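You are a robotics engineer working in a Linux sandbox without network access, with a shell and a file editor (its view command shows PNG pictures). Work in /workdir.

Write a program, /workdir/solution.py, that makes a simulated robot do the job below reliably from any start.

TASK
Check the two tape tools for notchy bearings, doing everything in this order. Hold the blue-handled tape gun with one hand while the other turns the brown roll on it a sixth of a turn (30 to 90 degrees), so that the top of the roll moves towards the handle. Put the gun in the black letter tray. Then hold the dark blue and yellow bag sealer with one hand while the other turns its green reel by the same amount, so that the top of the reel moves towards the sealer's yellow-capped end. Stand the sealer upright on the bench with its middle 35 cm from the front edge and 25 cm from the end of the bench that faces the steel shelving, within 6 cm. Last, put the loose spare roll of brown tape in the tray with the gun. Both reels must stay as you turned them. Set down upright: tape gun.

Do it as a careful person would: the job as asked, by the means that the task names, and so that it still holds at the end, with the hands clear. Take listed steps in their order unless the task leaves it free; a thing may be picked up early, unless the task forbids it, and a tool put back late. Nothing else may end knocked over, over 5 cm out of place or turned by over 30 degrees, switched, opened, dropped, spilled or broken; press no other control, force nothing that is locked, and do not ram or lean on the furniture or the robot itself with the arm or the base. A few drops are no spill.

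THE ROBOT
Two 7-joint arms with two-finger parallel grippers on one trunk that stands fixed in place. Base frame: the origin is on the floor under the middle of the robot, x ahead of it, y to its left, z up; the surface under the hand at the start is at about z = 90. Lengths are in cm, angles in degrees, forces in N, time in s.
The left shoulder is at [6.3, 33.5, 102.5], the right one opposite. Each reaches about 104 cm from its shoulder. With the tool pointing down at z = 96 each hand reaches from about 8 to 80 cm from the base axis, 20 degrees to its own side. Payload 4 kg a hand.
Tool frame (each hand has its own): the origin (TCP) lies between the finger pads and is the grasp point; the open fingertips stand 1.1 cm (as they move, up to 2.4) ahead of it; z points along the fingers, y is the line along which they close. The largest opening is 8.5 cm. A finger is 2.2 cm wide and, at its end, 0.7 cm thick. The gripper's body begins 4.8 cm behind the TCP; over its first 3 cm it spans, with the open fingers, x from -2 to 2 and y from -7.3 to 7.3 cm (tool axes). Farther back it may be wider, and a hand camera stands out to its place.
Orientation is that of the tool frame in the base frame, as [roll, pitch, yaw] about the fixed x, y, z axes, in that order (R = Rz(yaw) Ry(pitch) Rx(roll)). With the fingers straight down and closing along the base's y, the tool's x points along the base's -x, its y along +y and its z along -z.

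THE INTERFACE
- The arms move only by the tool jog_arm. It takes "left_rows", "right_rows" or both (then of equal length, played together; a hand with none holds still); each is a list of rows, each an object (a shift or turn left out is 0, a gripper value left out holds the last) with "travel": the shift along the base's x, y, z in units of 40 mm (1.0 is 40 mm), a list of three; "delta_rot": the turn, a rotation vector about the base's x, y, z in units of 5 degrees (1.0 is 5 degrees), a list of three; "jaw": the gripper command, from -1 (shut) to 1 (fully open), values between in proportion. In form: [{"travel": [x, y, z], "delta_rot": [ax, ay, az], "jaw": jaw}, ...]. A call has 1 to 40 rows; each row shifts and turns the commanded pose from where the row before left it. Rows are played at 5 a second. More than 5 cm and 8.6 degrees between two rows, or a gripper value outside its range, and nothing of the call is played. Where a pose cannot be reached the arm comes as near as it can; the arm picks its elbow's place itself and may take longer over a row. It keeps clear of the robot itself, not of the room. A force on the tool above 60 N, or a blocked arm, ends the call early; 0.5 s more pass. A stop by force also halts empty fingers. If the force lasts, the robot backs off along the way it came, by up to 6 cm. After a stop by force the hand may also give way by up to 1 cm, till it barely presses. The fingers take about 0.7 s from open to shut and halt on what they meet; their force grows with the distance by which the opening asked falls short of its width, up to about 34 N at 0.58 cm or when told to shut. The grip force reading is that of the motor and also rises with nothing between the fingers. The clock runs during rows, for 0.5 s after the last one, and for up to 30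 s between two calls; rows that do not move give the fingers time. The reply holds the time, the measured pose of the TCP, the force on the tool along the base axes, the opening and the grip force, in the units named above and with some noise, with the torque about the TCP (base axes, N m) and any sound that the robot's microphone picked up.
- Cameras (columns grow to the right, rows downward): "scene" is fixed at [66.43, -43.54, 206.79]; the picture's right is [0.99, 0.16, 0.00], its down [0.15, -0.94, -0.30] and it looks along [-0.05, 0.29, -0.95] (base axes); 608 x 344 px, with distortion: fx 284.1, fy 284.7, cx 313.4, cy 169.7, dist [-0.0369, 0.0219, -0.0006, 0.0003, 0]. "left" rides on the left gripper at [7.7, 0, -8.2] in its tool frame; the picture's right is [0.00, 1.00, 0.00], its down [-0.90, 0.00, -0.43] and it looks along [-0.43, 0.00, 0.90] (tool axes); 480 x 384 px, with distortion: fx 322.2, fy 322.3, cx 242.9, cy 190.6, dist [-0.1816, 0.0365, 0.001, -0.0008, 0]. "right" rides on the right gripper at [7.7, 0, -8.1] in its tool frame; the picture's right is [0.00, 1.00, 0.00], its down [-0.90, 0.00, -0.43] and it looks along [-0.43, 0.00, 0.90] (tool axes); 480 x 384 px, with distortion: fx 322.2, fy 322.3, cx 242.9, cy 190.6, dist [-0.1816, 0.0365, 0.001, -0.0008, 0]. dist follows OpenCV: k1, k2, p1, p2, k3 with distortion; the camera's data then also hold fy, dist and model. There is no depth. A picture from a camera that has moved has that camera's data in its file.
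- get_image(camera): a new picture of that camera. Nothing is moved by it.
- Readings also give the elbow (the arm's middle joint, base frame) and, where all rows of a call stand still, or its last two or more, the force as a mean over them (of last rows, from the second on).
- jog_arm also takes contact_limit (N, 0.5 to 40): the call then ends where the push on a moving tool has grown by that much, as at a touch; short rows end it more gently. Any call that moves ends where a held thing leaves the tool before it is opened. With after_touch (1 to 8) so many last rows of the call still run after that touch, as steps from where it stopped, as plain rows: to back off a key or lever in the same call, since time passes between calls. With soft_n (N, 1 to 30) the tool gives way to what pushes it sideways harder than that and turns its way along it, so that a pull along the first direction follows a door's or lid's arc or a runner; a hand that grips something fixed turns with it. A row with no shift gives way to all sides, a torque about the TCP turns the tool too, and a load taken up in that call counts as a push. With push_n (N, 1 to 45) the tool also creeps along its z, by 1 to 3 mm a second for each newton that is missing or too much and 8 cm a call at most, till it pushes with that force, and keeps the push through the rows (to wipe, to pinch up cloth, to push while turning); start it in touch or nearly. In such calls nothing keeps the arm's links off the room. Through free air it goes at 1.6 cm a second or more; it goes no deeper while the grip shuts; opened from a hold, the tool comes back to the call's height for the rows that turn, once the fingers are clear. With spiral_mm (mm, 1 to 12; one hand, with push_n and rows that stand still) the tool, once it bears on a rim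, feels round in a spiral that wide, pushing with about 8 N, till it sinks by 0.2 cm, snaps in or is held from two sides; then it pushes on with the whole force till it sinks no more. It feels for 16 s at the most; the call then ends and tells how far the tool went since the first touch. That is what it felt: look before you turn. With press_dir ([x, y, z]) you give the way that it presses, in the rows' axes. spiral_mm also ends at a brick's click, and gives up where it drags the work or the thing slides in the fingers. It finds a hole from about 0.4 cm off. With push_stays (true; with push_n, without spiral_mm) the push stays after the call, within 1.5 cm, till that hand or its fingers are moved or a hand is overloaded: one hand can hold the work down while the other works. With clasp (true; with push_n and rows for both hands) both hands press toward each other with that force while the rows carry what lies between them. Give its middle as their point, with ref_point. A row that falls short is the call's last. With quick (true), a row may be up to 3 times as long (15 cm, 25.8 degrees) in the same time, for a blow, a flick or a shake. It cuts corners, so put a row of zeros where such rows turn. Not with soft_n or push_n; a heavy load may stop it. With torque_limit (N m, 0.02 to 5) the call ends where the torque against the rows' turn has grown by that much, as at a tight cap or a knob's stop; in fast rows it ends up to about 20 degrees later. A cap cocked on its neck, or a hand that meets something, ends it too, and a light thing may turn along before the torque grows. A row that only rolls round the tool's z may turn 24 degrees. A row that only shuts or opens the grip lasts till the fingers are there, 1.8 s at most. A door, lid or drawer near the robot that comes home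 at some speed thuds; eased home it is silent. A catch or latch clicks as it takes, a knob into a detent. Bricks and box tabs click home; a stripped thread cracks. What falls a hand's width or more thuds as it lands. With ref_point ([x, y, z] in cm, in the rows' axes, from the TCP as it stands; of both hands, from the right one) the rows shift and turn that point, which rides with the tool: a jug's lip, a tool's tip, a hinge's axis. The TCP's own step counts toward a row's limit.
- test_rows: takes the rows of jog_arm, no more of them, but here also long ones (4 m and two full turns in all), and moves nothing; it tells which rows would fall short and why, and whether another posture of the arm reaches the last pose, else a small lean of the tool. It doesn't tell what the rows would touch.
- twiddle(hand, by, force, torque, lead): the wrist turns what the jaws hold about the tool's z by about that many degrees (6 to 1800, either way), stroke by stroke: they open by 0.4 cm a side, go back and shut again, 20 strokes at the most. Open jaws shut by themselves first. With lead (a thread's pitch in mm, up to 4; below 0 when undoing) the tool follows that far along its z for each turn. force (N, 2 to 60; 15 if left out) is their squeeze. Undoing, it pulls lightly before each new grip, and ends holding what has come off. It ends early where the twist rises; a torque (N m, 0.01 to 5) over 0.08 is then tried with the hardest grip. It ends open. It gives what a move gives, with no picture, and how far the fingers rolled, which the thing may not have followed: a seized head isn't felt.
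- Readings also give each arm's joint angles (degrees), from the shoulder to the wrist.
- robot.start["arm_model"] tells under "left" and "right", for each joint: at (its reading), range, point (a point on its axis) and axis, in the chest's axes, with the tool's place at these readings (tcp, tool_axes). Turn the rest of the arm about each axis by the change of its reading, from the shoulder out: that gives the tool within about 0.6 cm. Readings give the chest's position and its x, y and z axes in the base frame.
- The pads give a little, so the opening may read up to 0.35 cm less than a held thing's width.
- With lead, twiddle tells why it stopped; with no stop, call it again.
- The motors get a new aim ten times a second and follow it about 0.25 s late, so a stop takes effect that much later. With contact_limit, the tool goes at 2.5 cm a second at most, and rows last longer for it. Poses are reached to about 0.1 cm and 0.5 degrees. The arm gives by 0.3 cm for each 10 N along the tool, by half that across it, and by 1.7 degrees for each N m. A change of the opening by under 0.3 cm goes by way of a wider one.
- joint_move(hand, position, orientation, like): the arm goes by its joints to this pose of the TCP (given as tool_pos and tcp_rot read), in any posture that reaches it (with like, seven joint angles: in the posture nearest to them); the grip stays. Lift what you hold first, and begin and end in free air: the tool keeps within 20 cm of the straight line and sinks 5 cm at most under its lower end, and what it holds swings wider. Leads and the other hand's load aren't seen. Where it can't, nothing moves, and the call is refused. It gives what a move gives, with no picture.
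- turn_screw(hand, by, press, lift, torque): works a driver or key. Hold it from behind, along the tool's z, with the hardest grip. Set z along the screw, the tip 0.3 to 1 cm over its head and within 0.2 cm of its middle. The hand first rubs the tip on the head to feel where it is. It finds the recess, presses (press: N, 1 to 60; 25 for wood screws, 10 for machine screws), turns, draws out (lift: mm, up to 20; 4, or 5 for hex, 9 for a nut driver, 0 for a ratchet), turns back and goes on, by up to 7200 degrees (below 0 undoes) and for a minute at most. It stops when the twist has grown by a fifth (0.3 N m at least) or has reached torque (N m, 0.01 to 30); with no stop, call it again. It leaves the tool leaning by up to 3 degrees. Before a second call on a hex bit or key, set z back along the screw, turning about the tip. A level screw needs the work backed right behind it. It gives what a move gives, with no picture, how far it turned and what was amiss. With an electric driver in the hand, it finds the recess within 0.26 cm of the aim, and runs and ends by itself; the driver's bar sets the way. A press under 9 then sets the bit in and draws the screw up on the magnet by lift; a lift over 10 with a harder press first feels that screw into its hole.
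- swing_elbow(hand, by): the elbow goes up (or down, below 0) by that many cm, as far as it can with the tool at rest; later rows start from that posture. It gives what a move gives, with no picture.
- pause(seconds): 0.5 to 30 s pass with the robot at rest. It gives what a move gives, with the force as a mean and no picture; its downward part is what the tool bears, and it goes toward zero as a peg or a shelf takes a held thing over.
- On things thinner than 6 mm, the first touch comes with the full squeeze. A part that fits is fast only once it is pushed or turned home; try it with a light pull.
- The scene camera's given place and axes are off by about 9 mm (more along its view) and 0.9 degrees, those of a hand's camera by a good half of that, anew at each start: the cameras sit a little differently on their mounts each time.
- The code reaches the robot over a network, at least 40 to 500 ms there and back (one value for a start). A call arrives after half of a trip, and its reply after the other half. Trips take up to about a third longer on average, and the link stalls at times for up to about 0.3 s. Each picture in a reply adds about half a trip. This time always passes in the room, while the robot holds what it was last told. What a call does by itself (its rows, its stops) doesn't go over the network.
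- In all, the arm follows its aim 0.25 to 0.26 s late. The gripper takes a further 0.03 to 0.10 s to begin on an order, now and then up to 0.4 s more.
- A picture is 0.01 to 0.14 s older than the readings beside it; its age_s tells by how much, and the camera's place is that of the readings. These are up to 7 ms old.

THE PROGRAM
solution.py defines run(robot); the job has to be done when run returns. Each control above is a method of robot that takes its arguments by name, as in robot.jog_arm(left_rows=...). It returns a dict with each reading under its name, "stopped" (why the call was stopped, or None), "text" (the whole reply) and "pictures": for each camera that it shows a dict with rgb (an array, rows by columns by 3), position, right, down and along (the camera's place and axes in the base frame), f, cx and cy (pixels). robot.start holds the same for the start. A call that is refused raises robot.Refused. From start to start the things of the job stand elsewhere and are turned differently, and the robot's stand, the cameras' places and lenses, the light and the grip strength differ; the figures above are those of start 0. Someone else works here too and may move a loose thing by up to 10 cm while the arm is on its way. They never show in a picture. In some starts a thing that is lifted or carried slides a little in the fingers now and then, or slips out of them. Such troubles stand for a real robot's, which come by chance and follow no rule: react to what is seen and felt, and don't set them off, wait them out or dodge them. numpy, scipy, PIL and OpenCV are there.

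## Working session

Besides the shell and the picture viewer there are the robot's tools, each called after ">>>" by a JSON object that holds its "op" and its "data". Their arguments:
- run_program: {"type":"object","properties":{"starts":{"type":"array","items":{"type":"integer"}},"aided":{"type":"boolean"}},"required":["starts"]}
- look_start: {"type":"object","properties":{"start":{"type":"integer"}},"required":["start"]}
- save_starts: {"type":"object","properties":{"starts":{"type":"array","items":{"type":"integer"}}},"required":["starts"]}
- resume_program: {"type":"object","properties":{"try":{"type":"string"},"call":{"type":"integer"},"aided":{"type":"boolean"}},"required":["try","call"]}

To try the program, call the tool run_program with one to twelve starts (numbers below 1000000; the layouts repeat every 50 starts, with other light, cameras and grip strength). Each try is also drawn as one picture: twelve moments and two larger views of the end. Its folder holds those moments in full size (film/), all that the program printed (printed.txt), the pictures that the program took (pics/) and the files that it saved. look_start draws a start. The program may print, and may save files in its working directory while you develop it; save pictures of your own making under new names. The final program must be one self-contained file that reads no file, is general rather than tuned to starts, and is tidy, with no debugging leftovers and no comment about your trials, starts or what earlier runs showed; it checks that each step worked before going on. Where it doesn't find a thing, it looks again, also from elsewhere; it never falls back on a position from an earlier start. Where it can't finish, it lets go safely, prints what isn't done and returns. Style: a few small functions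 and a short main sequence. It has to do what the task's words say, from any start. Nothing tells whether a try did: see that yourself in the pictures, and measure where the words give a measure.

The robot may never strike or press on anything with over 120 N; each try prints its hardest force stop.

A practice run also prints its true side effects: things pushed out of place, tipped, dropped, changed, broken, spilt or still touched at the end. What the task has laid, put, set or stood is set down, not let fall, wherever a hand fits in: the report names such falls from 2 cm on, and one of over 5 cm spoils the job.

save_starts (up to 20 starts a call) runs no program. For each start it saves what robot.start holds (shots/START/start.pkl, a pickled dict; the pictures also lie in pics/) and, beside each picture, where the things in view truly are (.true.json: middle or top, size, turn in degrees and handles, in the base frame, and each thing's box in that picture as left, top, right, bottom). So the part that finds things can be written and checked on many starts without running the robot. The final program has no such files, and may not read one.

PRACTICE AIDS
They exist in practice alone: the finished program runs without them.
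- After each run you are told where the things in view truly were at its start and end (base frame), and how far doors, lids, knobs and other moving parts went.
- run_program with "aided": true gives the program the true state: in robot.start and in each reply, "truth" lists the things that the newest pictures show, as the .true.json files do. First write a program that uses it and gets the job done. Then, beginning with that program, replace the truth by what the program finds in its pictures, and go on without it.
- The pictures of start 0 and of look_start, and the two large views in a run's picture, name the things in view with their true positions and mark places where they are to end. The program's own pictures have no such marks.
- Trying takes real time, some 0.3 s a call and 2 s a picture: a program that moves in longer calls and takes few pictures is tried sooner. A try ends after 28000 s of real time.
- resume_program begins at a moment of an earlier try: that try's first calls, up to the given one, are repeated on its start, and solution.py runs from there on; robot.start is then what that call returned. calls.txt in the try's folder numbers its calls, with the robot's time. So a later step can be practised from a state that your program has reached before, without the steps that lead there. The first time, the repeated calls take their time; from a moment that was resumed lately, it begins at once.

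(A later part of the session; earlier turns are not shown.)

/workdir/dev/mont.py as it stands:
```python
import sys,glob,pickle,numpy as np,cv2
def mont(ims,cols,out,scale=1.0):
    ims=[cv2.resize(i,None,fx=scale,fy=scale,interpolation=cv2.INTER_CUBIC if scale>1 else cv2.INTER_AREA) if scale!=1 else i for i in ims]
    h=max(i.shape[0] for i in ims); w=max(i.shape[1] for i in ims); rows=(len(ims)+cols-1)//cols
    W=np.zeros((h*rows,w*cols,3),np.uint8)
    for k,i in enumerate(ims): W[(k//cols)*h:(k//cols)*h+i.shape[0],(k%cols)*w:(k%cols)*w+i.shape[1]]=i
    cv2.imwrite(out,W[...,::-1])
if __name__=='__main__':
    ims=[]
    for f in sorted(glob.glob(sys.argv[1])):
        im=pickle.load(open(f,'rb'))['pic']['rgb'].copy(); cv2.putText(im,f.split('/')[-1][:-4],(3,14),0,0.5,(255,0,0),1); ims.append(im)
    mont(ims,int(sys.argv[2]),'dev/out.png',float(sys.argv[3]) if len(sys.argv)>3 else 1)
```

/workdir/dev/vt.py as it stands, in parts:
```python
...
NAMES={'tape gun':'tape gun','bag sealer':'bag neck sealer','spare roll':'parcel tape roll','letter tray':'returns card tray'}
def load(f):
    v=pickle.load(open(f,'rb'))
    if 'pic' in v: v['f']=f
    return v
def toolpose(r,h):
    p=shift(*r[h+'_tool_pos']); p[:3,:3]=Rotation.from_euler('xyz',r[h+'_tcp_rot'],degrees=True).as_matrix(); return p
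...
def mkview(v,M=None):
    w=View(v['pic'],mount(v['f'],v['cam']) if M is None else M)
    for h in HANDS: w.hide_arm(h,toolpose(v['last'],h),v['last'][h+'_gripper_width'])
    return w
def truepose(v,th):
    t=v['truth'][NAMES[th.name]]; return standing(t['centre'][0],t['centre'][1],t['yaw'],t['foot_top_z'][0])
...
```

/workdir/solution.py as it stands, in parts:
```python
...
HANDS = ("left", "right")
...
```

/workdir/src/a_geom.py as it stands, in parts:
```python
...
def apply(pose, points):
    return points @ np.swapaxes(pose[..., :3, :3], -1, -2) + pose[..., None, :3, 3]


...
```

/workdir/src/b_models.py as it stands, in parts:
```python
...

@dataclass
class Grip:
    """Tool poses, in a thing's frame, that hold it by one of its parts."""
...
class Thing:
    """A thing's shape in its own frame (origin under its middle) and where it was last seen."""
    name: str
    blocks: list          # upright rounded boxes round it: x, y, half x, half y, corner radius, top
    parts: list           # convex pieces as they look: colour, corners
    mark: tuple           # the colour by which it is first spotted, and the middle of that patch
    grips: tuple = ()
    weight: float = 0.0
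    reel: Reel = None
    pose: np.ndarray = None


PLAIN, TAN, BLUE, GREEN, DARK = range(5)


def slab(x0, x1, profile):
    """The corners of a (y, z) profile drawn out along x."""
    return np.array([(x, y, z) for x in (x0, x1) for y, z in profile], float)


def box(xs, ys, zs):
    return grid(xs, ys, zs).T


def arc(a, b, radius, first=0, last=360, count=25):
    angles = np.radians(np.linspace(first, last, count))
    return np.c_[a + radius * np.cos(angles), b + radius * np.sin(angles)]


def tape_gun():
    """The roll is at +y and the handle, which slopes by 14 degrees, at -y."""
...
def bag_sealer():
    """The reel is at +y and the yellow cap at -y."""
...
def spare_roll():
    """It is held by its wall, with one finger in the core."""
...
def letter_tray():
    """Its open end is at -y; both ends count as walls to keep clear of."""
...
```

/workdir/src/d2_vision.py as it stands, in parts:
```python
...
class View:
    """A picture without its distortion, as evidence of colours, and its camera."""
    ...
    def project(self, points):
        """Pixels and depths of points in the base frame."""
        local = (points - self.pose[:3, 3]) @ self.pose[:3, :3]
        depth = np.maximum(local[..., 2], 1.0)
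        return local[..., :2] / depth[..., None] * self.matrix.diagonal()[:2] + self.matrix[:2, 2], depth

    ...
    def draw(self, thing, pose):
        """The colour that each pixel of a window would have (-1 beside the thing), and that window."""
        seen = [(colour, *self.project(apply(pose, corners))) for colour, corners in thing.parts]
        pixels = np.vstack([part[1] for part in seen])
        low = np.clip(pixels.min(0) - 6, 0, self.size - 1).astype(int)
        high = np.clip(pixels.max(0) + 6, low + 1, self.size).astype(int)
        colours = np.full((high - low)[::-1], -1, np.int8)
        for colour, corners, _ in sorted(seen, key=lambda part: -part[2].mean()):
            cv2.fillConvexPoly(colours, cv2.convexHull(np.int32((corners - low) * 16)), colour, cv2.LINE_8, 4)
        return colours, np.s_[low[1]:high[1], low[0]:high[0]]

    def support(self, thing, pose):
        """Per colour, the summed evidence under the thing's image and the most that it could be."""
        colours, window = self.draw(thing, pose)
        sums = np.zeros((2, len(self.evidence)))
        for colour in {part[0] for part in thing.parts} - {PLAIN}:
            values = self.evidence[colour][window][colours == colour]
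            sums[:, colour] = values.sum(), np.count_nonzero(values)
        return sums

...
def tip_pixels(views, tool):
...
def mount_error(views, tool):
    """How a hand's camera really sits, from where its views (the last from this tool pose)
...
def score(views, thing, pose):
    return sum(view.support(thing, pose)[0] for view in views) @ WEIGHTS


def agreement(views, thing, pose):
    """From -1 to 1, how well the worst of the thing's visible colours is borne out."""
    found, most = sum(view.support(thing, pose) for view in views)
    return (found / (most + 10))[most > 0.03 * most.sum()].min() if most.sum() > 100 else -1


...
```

View /workdir/dev/out.png

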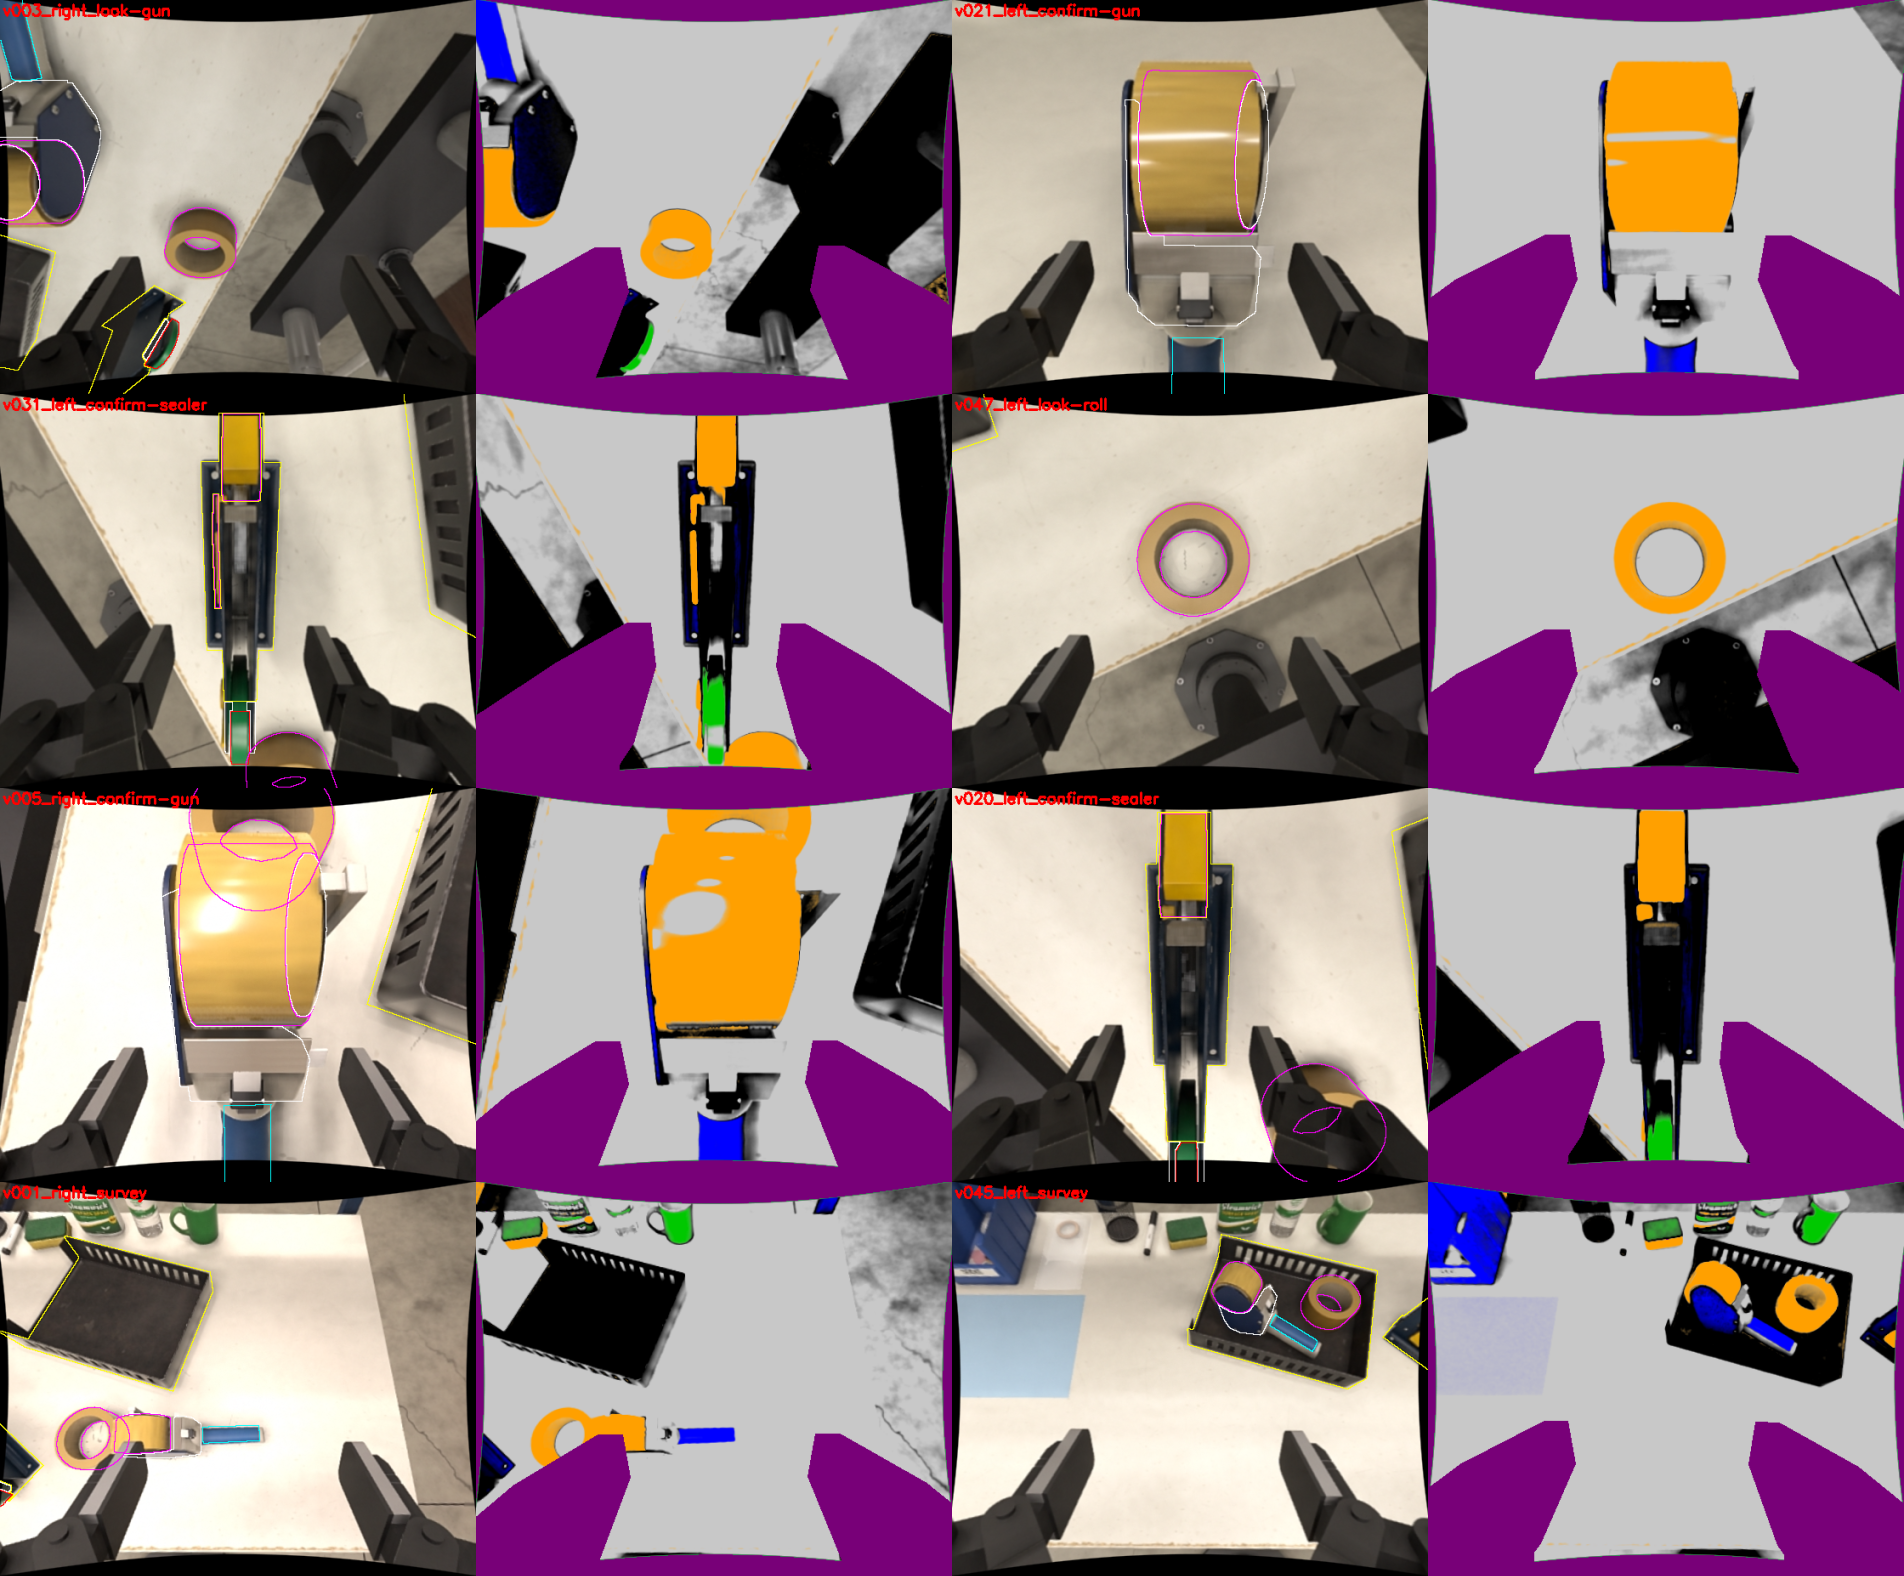

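```bash
cd /workdir && python - <<'E'
p='/workdir/src/d2_vision.py'; s=open(p).read()
s=s.replace('''        seen = [(colour, *self.project(apply(pose, corners))) for colour, corners in thing.parts]
        pixels = np.vstack([part[1] for part in seen])
''','''        eye = (self.pose[:3, 3] - pose[:3, 3]) @ pose[:3, :3]
        seen = [(part.colour, self.project(apply(pose, part.corners))[0]) for part in thing.parts
                if (eye - part.corners[0]) @ part.facing >= 0]
        pixels = np.vstack([corners for _, corners in seen])
''').replace("for colour, corners, _ in sorted(seen, key=lambda part: -part[2].mean()):","for colour, corners in seen:").replace("{part[0] for part in thing.parts}","{part.colour for part in thing.parts}")
open(p,'w').write(s)
p='/workdir/src/b_models.py'; s=open(p).read()
s=s.replace('''@dataclass
class Grip:''','''PLAIN, TAN, BLUE, GREEN, DARK = range(5)


@dataclass
class Part:
    """A convex piece of a thing as it looks. Later parts cover earlier ones."""
    colour: int
    corners: np.ndarray
    facing: tuple = (0, 0, 0)  # it is drawn only for an eye on this side of it


@dataclass
class Grip:''').replace('''PLAIN, TAN, BLUE, GREEN, DARK = range(5)


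def slab''','def slab').replace("    parts: list           # convex pieces as they look: colour, corners\n","    parts: list\n")
open(p,'w').write(s)
E
cat > dev/tune.py <<'E'
exec(open('/workdir/dev/vt.py').read().split("if __name__")[0])
import json
def gun(p):
    head=slab(-2.8,2.3,[(3.7,10),(0.2,3.5),(0.8,9.5),(2.8,11.4),(4.3,4)])
    return [Part(BLUE,np.array([(x,y,z+p['hs']*(y+5)) for y in (p['h0'],p['h1']) for x,z in arc(p['hx'],p['hz'],p['hr'],p['ha'],180-p['ha'],7)])),
      Part(PLAIN,head),Part(TAN,slab(p['x0'],p['x1'],arc(p['y'],p['z'],p['r']))),Part(PLAIN,head,(0,-1,0)),
      Part(PLAIN,slab(-2.8,-3.2,[(0.5,3.4),(1.5,9.9),(8.5,14),(11.4,9.8),(8.5,2.8),(7,1),(5,0.9)]),(-1,0,0)),
      Part(PLAIN,slab(2.3,2.5,arc(p['y'],p['z'],3.8)),(1,0,0))]
G=dict(hs=0.25,h0=-10.4,h1=-0.4,hx=-0.1,hz=3.65,hr=1.5,ha=20,x0=-2.5,x1=2.3,y=8.3,z=10.2,r=4.1)
def sealer(p):
    outline=[(p['y0'],0),(p['y0'],13.7),(-5.7,p['top']),(8.6,p['top2']),(p['y1'],0)]
    block=slab(1.1,p['bx'],[(-8.1,p['bz']),(-8.1,5.4),(-5,6.8),(1.5,5.8),(1.5,p['bz']-1)])
    parts=[Part(DARK,box((-p['fx'],p['fx']),(p['y0'],p['y1']),(0,0.3))),Part(TAN,block),Part(DARK,slab(-p['px'],p['px'],outline)),Part(PLAIN,slab(-0.8,0.8,[(-7.4,p['top']-0.3),(-5.7,p['top']),(8.6,p['top2'])])),
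      Part(GREEN,slab(-p['gx'],p['gx'],arc(p['gy'],p['gz'],p['gr'],p['a0'],p['a1']))),
      Part(TAN,slab(-p['cx'],p['cx'],[(p['c0'],p['cz0']),(p['c1'],p['cz1']),(p['c2'],p['cz2'])]))]
    for s in(-1,1): parts+=[Part(PLAIN,slab(0.7*s,1.1*s,arc(p['gy'],p['gz'],3.5,count=13)),(s,0,0)),Part(DARK,slab(s*p['px'],s*p['px'],outline),(s,0,0))]
    return parts+[Part(TAN,block,(1,0,0))]
S=dict(y0=-11.4,y1=8.6,top=15.3,top2=12.8,bx=2.2,bz=2,fx=3.85,px=1.1,gx=0.65,gy=9.05,gz=9.5,gr=4.0,a0=-30,a1=130,cx=0.9,c0=-11.3,cz0=13.8,c1=-8,cz1=15.4,c2=-7.4,cz2=14.2)
def roll(p): return [Part(TAN,np.array([(x,y,z) for r in (p['ri'],p['ro']) for x,y in arc(0,0,r,a,a+24,3) for z in (p['z0'],p['z1'])])) for a in range(0,360,24)]
R=dict(ri=3.8,ro=5.4,z0=0,z1=4.8)
def tray(p):
    return [Part(DARK,box((-p['x'],p['x']),(p['y0'],p['y1']),(0,0.4))),Part(DARK,box((-p['x'],p['x']),(p['y1']-0.3,p['y1']),(0,p['hb'])))]+[Part(DARK,box((s*p['x'],s*(p['x']-0.3)),(p['y2'],p['y1']),(0,p['h']))) for s in(-1,1)]
T=dict(x=12.75,y0=-17.25,y1=17.25,y2=-17.25,h=6.5,hb=6.5)
data=[]
for s in range(50):
    st=load(f'shots/{s}/start.pkl')
    for h in HANDS:
        w=View(st['pictures'][h]); Tp=toolpose(st,h); px=tip_pixels([w],Tp)
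        if abs(px[0,1]-px[1,1])>4: continue
        v={'pic':st['pictures'][h],'last':st,'truth':{t['name']:t for t in json.load(open(f'shots/{s}/pics/000_{h}.true.json'))['things']}}
        data.append((v,mkview(v,mount_error([w],Tp))))
for f in sorted(glob.glob('runs/01[1-9]*/v*.pkl')):
    if any(k in f for k in('look','confirm','t_survey')): v=load(f); data.append((v,mkview(v)))
for th,fn,P in [(tape_gun(),gun,G),(bag_sealer(),sealer,S),(spare_roll(),roll,R),(letter_tray(),tray,T)]:
    if th.name.split()[1] not in sys.argv[1:]: continue
    th.parts=fn(P); D=[]
    for v,w in data:
        if NAMES[th.name] in v['truth'] and v['truth'][NAMES[th.name]].get('tilt',0)<2:
            pose=truepose(v,th); most=w.support(th,pose)[1].sum()
            if most>1500 and agreement([w],th,pose)>-0.1: D.append((w,pose,1/most))
    def total(p): th.parts=fn(p); return np.mean([score([w],th,pose)*k for w,pose,k in D])
    best=total(P); print(th.name,len(D),best)
    for step in(0.3,0.3,0.15,0.15,0.07,0.07):
        for k in P:
            u=step*(25 if k in('ha','a0','a1') else 0.1 if k=='hs' else 1)
            for sg in(1,-1):
                q={**P,k:P[k]+sg*u}; t=total(q)
                if t>best+1e-4: best=t; P=q; break
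    print(best,{k:round(v,2) for k,v in P.items()},flush=True)
E
export OMP_NUM_THREADS=1; (python dev/tune.py gun roll tray > /tmp/a.txt 2>&1 & python dev/tune.py sealer > /tmp/b.txt 2>&1; wait); cat /tmp/a.txt /tmp/b.txt
```

```text
tape gun 77 0.7667166363232173
0.8472535684403427 {'hs': 0.22, 'h0': -10.1, 'h1': -0.85, 'hx': -0.4, 'hz': 4.25, 'hr': 1.43, 'ha': 27.5, 'x0': -2.8, 'x1': 2.08, 'y': 8.45, 'z': 10.5, 'r': 4.1}
spare roll 108 0.6731872162826383
0.6934133109936419 {'ri': 3.95, 'ro': 5.33, 'z0': 0.3, 'z1': 4.94}
letter tray 127 0.35818648557633553
0.37880340718320665 {'x': 12.15, 'y0': -16.65, 'y1': 16.95, 'y2': -16.95, 'h': 6.8, 'hb': 6.5}
bag sealer 85 0.4792715531141467
0.5255588207613694 {'y0': -11.17, 'y1': 8.37, 'top': 14.77, 'top2': 13.03, 'bx': 2.12, 'bz': 2.3, 'fx': 3.77, 'px': 1.02, 'gx': 0.58, 'gy': 9.12, 'gz': 9.79, 'gr': 3.85, 'a0': -15.0, 'a1': 156.0, 'cx': 0.9, 'c0': -11.37, 'cz0': 13.8, 'c1': -8.3, 'cz1': 15.1, 'c2': -7.7, 'cz2': 13.9}
```

```bash
cd /workdir && ls . src dev runs && cat src/a_geom.py src/b_models.py
```

```text
.:
dev
pics
runs
shots
solution.py
src
src_old
start0

dev:
build_aided.sh
cal.py
e1.py
e2.py
e3.py
e4.py
lib0.py
list.py
logarms.py
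m0.png
m12.png
m24.png
m36.png
m48.png
mont.py
out.png
plan_test.py
r1.py
rect.py
truthcell.py
tune.py
vlocal.py
vt.py

runs:
004_start0
005_start3
006_start3
007_start3
008_start20
008_start3
008_start42
009_start3
010_start3
011_start0
011_start1
011_start13

src:
a_geom.py
b_models.py
d2_vision.py
d_plan.py
e_act.py
"""Turn the reels of a tape gun and a bag sealer, then put both tools and a spare roll away.

Poses are 4 x 4 matrices in centimetres; most helpers take stacks of them.
"""
from dataclasses import dataclass, replace
from itertools import product

import cv2
import numpy as np
from scipy.optimize import least_squares, minimize
from scipy.spatial.transform import Rotation

BENCH_Z = 90.0
HANDS = ("left", "right")
SIDE = {"left": 1, "right": -1}


class Trouble(Exception):
    """A step went wrong in a way that a fresh look and another try may cure."""


class GiveUp(Exception):
    """The job cannot be finished."""


# ---------------------------------------------------------------- geometry

def shift(x=0.0, y=0.0, z=0.0):
    offset = np.stack(np.broadcast_arrays(x, y, z), -1)
    pose = np.tile(np.eye(4), offset.shape[:-1] + (1, 1))
    pose[..., :3, 3] = offset
    return pose


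def spin(axis, degrees):
    angle = np.radians(degrees)
    i, j = {"x": (1, 2), "y": (2, 0), "z": (0, 1)}[axis]
    pose = np.tile(np.eye(4), np.shape(angle) + (1, 1))
    pose[..., i, i] = pose[..., j, j] = np.cos(angle)
    pose[..., j, i], pose[..., i, j] = np.sin(angle), -np.sin(angle)
    return pose


def standing(x, y, yaw, z=BENCH_Z):
    return shift(x, y, z) @ spin("z", yaw)


def moved(pose, offset):
    pose = pose.copy()
    pose[..., :3, 3] += offset
    return pose


def apply(pose, points):
    return points @ np.swapaxes(pose[..., :3, :3], -1, -2) + pose[..., None, :3, 3]


def yaw_of(pose):
    """Heading of a thing, taken from its long axis y."""
    return np.degrees(np.arctan2(-pose[..., 0, 1], pose[..., 1, 1]))


def wrap(degrees):
    return (degrees + 180) % 360 - 180


def dot(a, b):
    return (a * b).sum(-1)


def length(v):
    return np.linalg.norm(v, axis=-1)


def rotation_between(a, b):
    return Rotation.from_matrix(b[:3, :3] @ a[:3, :3].T).as_rotvec(degrees=True)


def grid(*axes):
    return np.array(list(product(*axes)), float).T


UP = np.array([0.0, 0.0, 1.0])
DOWN = spin("z", 90) @ spin("x", 180)  # fingers down, closing along x, camera on the +y side


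# ---------------------------------------------------------------- the things

PLAIN, TAN, BLUE, GREEN, DARK = range(5)


@dataclass
class Part:
    """A convex piece of a thing as it looks. Later parts cover earlier ones."""
    colour: int
    corners: np.ndarray
    facing: tuple = (0, 0, 0)  # it is drawn only for an eye on this side of it


@dataclass
class Grip:
    """Tool poses, in a thing's frame, that hold it by one of its parts."""
    pose: np.ndarray
    cost: np.ndarray
    width: float          # between the pads
    opening: float        # of the fingers on the way in and out
    lifts: bool = True    # or only slides the thing over the bench

    def __getitem__(self, index):
        return replace(self, pose=self.pose[index], cost=self.cost[index])


@dataclass
class Reel:
    y: float
    z: float
    radius: float
    max_lean: int         # sideways, of a finger on its rim
    push: float           # that keeps the finger from slipping
    turned: float = 0.0


@dataclass(eq=False)
class Thing:
    """A thing's shape in its own frame (origin under its middle) and where it was last seen."""
    name: str
    blocks: list          # upright rounded boxes round it: x, y, half x, half y, corner radius, top
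    parts: list
    mark: tuple           # the colour by which it is first spotted, and the middle of that patch
    grips: tuple = ()
    weight: float = 0.0
    reel: Reel = None
    pose: np.ndarray = None


def slab(x0, x1, profile):
    """The corners of a (y, z) profile drawn out along x."""
    return np.array([(x, y, z) for x in (x0, x1) for y, z in profile], float)


def box(xs, ys, zs):
    return grid(xs, ys, zs).T


def arc(a, b, radius, first=0, last=360, count=25):
    angles = np.radians(np.linspace(first, last, count))
    return np.c_[a + radius * np.cos(angles), b + radius * np.sin(angles)]


def tape_gun():
    """The roll is at +y and the handle, which slopes by 14 degrees, at -y."""
    tilt = np.array([10, 22, 35, 50])
    camera_away = np.where(tilt < 30, 180, 0)  # an upright hand has no room for it over the roll
    head = shift(-0.4, 1.9, 7.2 - tilt / 80) @ spin("x", tilt) @ spin("z", camera_away) @ DOWN
    head = Grip(head, abs(tilt - 40) / 25, width=5.65, opening=8.5)
    tilt, lean = grid((0, 12, 25, 35, 45, 55), (-40, -30, -15, 0, 15, 30, 40))
    camera_away = np.where(tilt < 20, 180, 0)
    handle = (shift(0, -3.1, 4.1) @ spin("x", 14) @ shift(y=-0.6 * (tilt == 0)) @ spin("y", lean)
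              @ spin("x", tilt - 14) @ spin("z", camera_away) @ DOWN @ shift(z=-0.5))
    handle = Grip(handle, 1 + abs(tilt - 30) / 25 + abs(lean) / 15, width=2.95, opening=6.0, lifts=False)
    parts = [(TAN, slab(-2.5, 2.3, arc(8.3, 10.2, 4.1))),
             (BLUE, np.array([(x - 0.1, y, z + 0.25 * y) for y in (-10.4, -0.4) for x, z in arc(0, 4.9, 1.5, 20, 160, 7)])),
             (PLAIN, slab(-3.2, -2.8, [(0.5, 3.4), (1.5, 9.9), (8.5, 14), (11.4, 9.8), (8.5, 2.8), (7, 1), (5, 0.9)])),
             (PLAIN, slab(2.3, 2.5, arc(8.3, 10.2, 3.7))),
             (PLAIN, slab(-2.8, 2.3, [(0.2, 3.5), (0.8, 9.5), (2.8, 11.4), (3.6, 10), (4.3, 4)]))]
    return Thing("tape gun", [(0, 6, 3.3, 6.5, 0.5, 15.1), (0, -6, 1.7, 5.7, 0.5, 6.5)], parts, (BLUE, (0, -5.4, 4.7)),
                 grips=(head, handle), weight=4.2, reel=Reel(8.3, 10.2, 4.1, max_lean=30, push=11))


def bag_sealer():
    """The reel is at +y and the yellow cap at -y."""
    tilt, way = grid((-10, 10, 25, 40), (0, 180))
    plates = shift(0, -1.0, 11.8 + np.maximum(tilt - 10, 0) / 50) @ spin("z", way) @ spin("x", tilt) @ DOWN
    parts = [(DARK, box((-3.85, 3.85), (-11.4, 8.6), (0, 0.3))),
             (DARK, slab(-1.1, 1.1, [(-11.4, 0), (-11.4, 13.6), (-5.7, 15.3), (5.5, 13.3), (8.6, 0)])),
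             (TAN, slab(-0.9, 0.9, [(-11.3, 13.8), (-8, 15.4), (-7.3, 14.8), (-7.3, 13.8)])),
             (TAN, slab(1.1, 2.2, [(-8.1, 2), (-8.1, 5.4), (-5, 6.8), (1.5, 5.8), (1.5, 1)])),
             (GREEN, slab(-0.65, 0.65, arc(9.05, 9.5, 4.0, -40, 125)))]
    parts += [(PLAIN, slab(x, x * 1.6, arc(9.05, 9.5, 3.3, -60, 150))) for x in (-0.7, 0.7)]
    return Thing("bag sealer", [(0, 0.85, 1.8, 12.25, 0.3, 15.4), (0, -1.4, 3.85, 10, 0.3, 7.0)], parts, (GREEN, (0, 10.5, 12.5)),
                 grips=(Grip(plates, abs(tilt - 10) / 25, width=2.1, opening=6.0),),
                 weight=7.2, reel=Reel(9.05, 9.5, 4.0, max_lean=15, push=6))


def spare_roll():
    """It is held by its wall, with one finger in the core."""
    tilt, way, around = grid((10, 25, 40), (0, 180), range(0, 360, 30))
    wall = spin("z", around) @ shift(4.55, 0, 3.6) @ spin("z", way) @ spin("x", tilt) @ DOWN @ shift(z=-0.4)
    parts = [(TAN, np.array([(x, y, z) for r in (3.8, 5.4) for x, y in arc(0, 0, r, a, a + 24, 3) for z in (0, 4.8)]))
             for a in range(0, 360, 24)]
    return Thing("spare roll", [(0, 0, 5.4, 5.4, 5.4, 4.8)], parts, (TAN, (0, 0, 3.5)),
                 grips=(Grip(wall, abs(tilt - 10) / 15, width=1.7, opening=4.2),), weight=1.5)


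def letter_tray():
    """Its open end is at -y; both ends count as walls to keep clear of."""
    walls = [(x, 0, 0.4, 17.25, 0, 6.5) for x in (-12.4, 12.4)]
    walls += [(0, y, 12.75, 0.4, 0, 6.5) for y in (-16.9, 16.9)]
    parts = [(DARK, box((-12.75, 12.75), (-17.25, 17.25), (0, 0.4))), (DARK, box((-12.75, 12.75), (16.9, 17.25), (0, 6.5)))]
    parts += [(DARK, box((x, x * 1.03), (-17.25, 17.25), (0, 6.5))) for x in (-12.4, 12.4)]
    return Thing("letter tray", walls, parts, (DARK, (0, 0, 2.5)))


TRAY_FLOOR = np.array([12.0, 16.5, 0.4])  # half sizes and height of the floor inside
```

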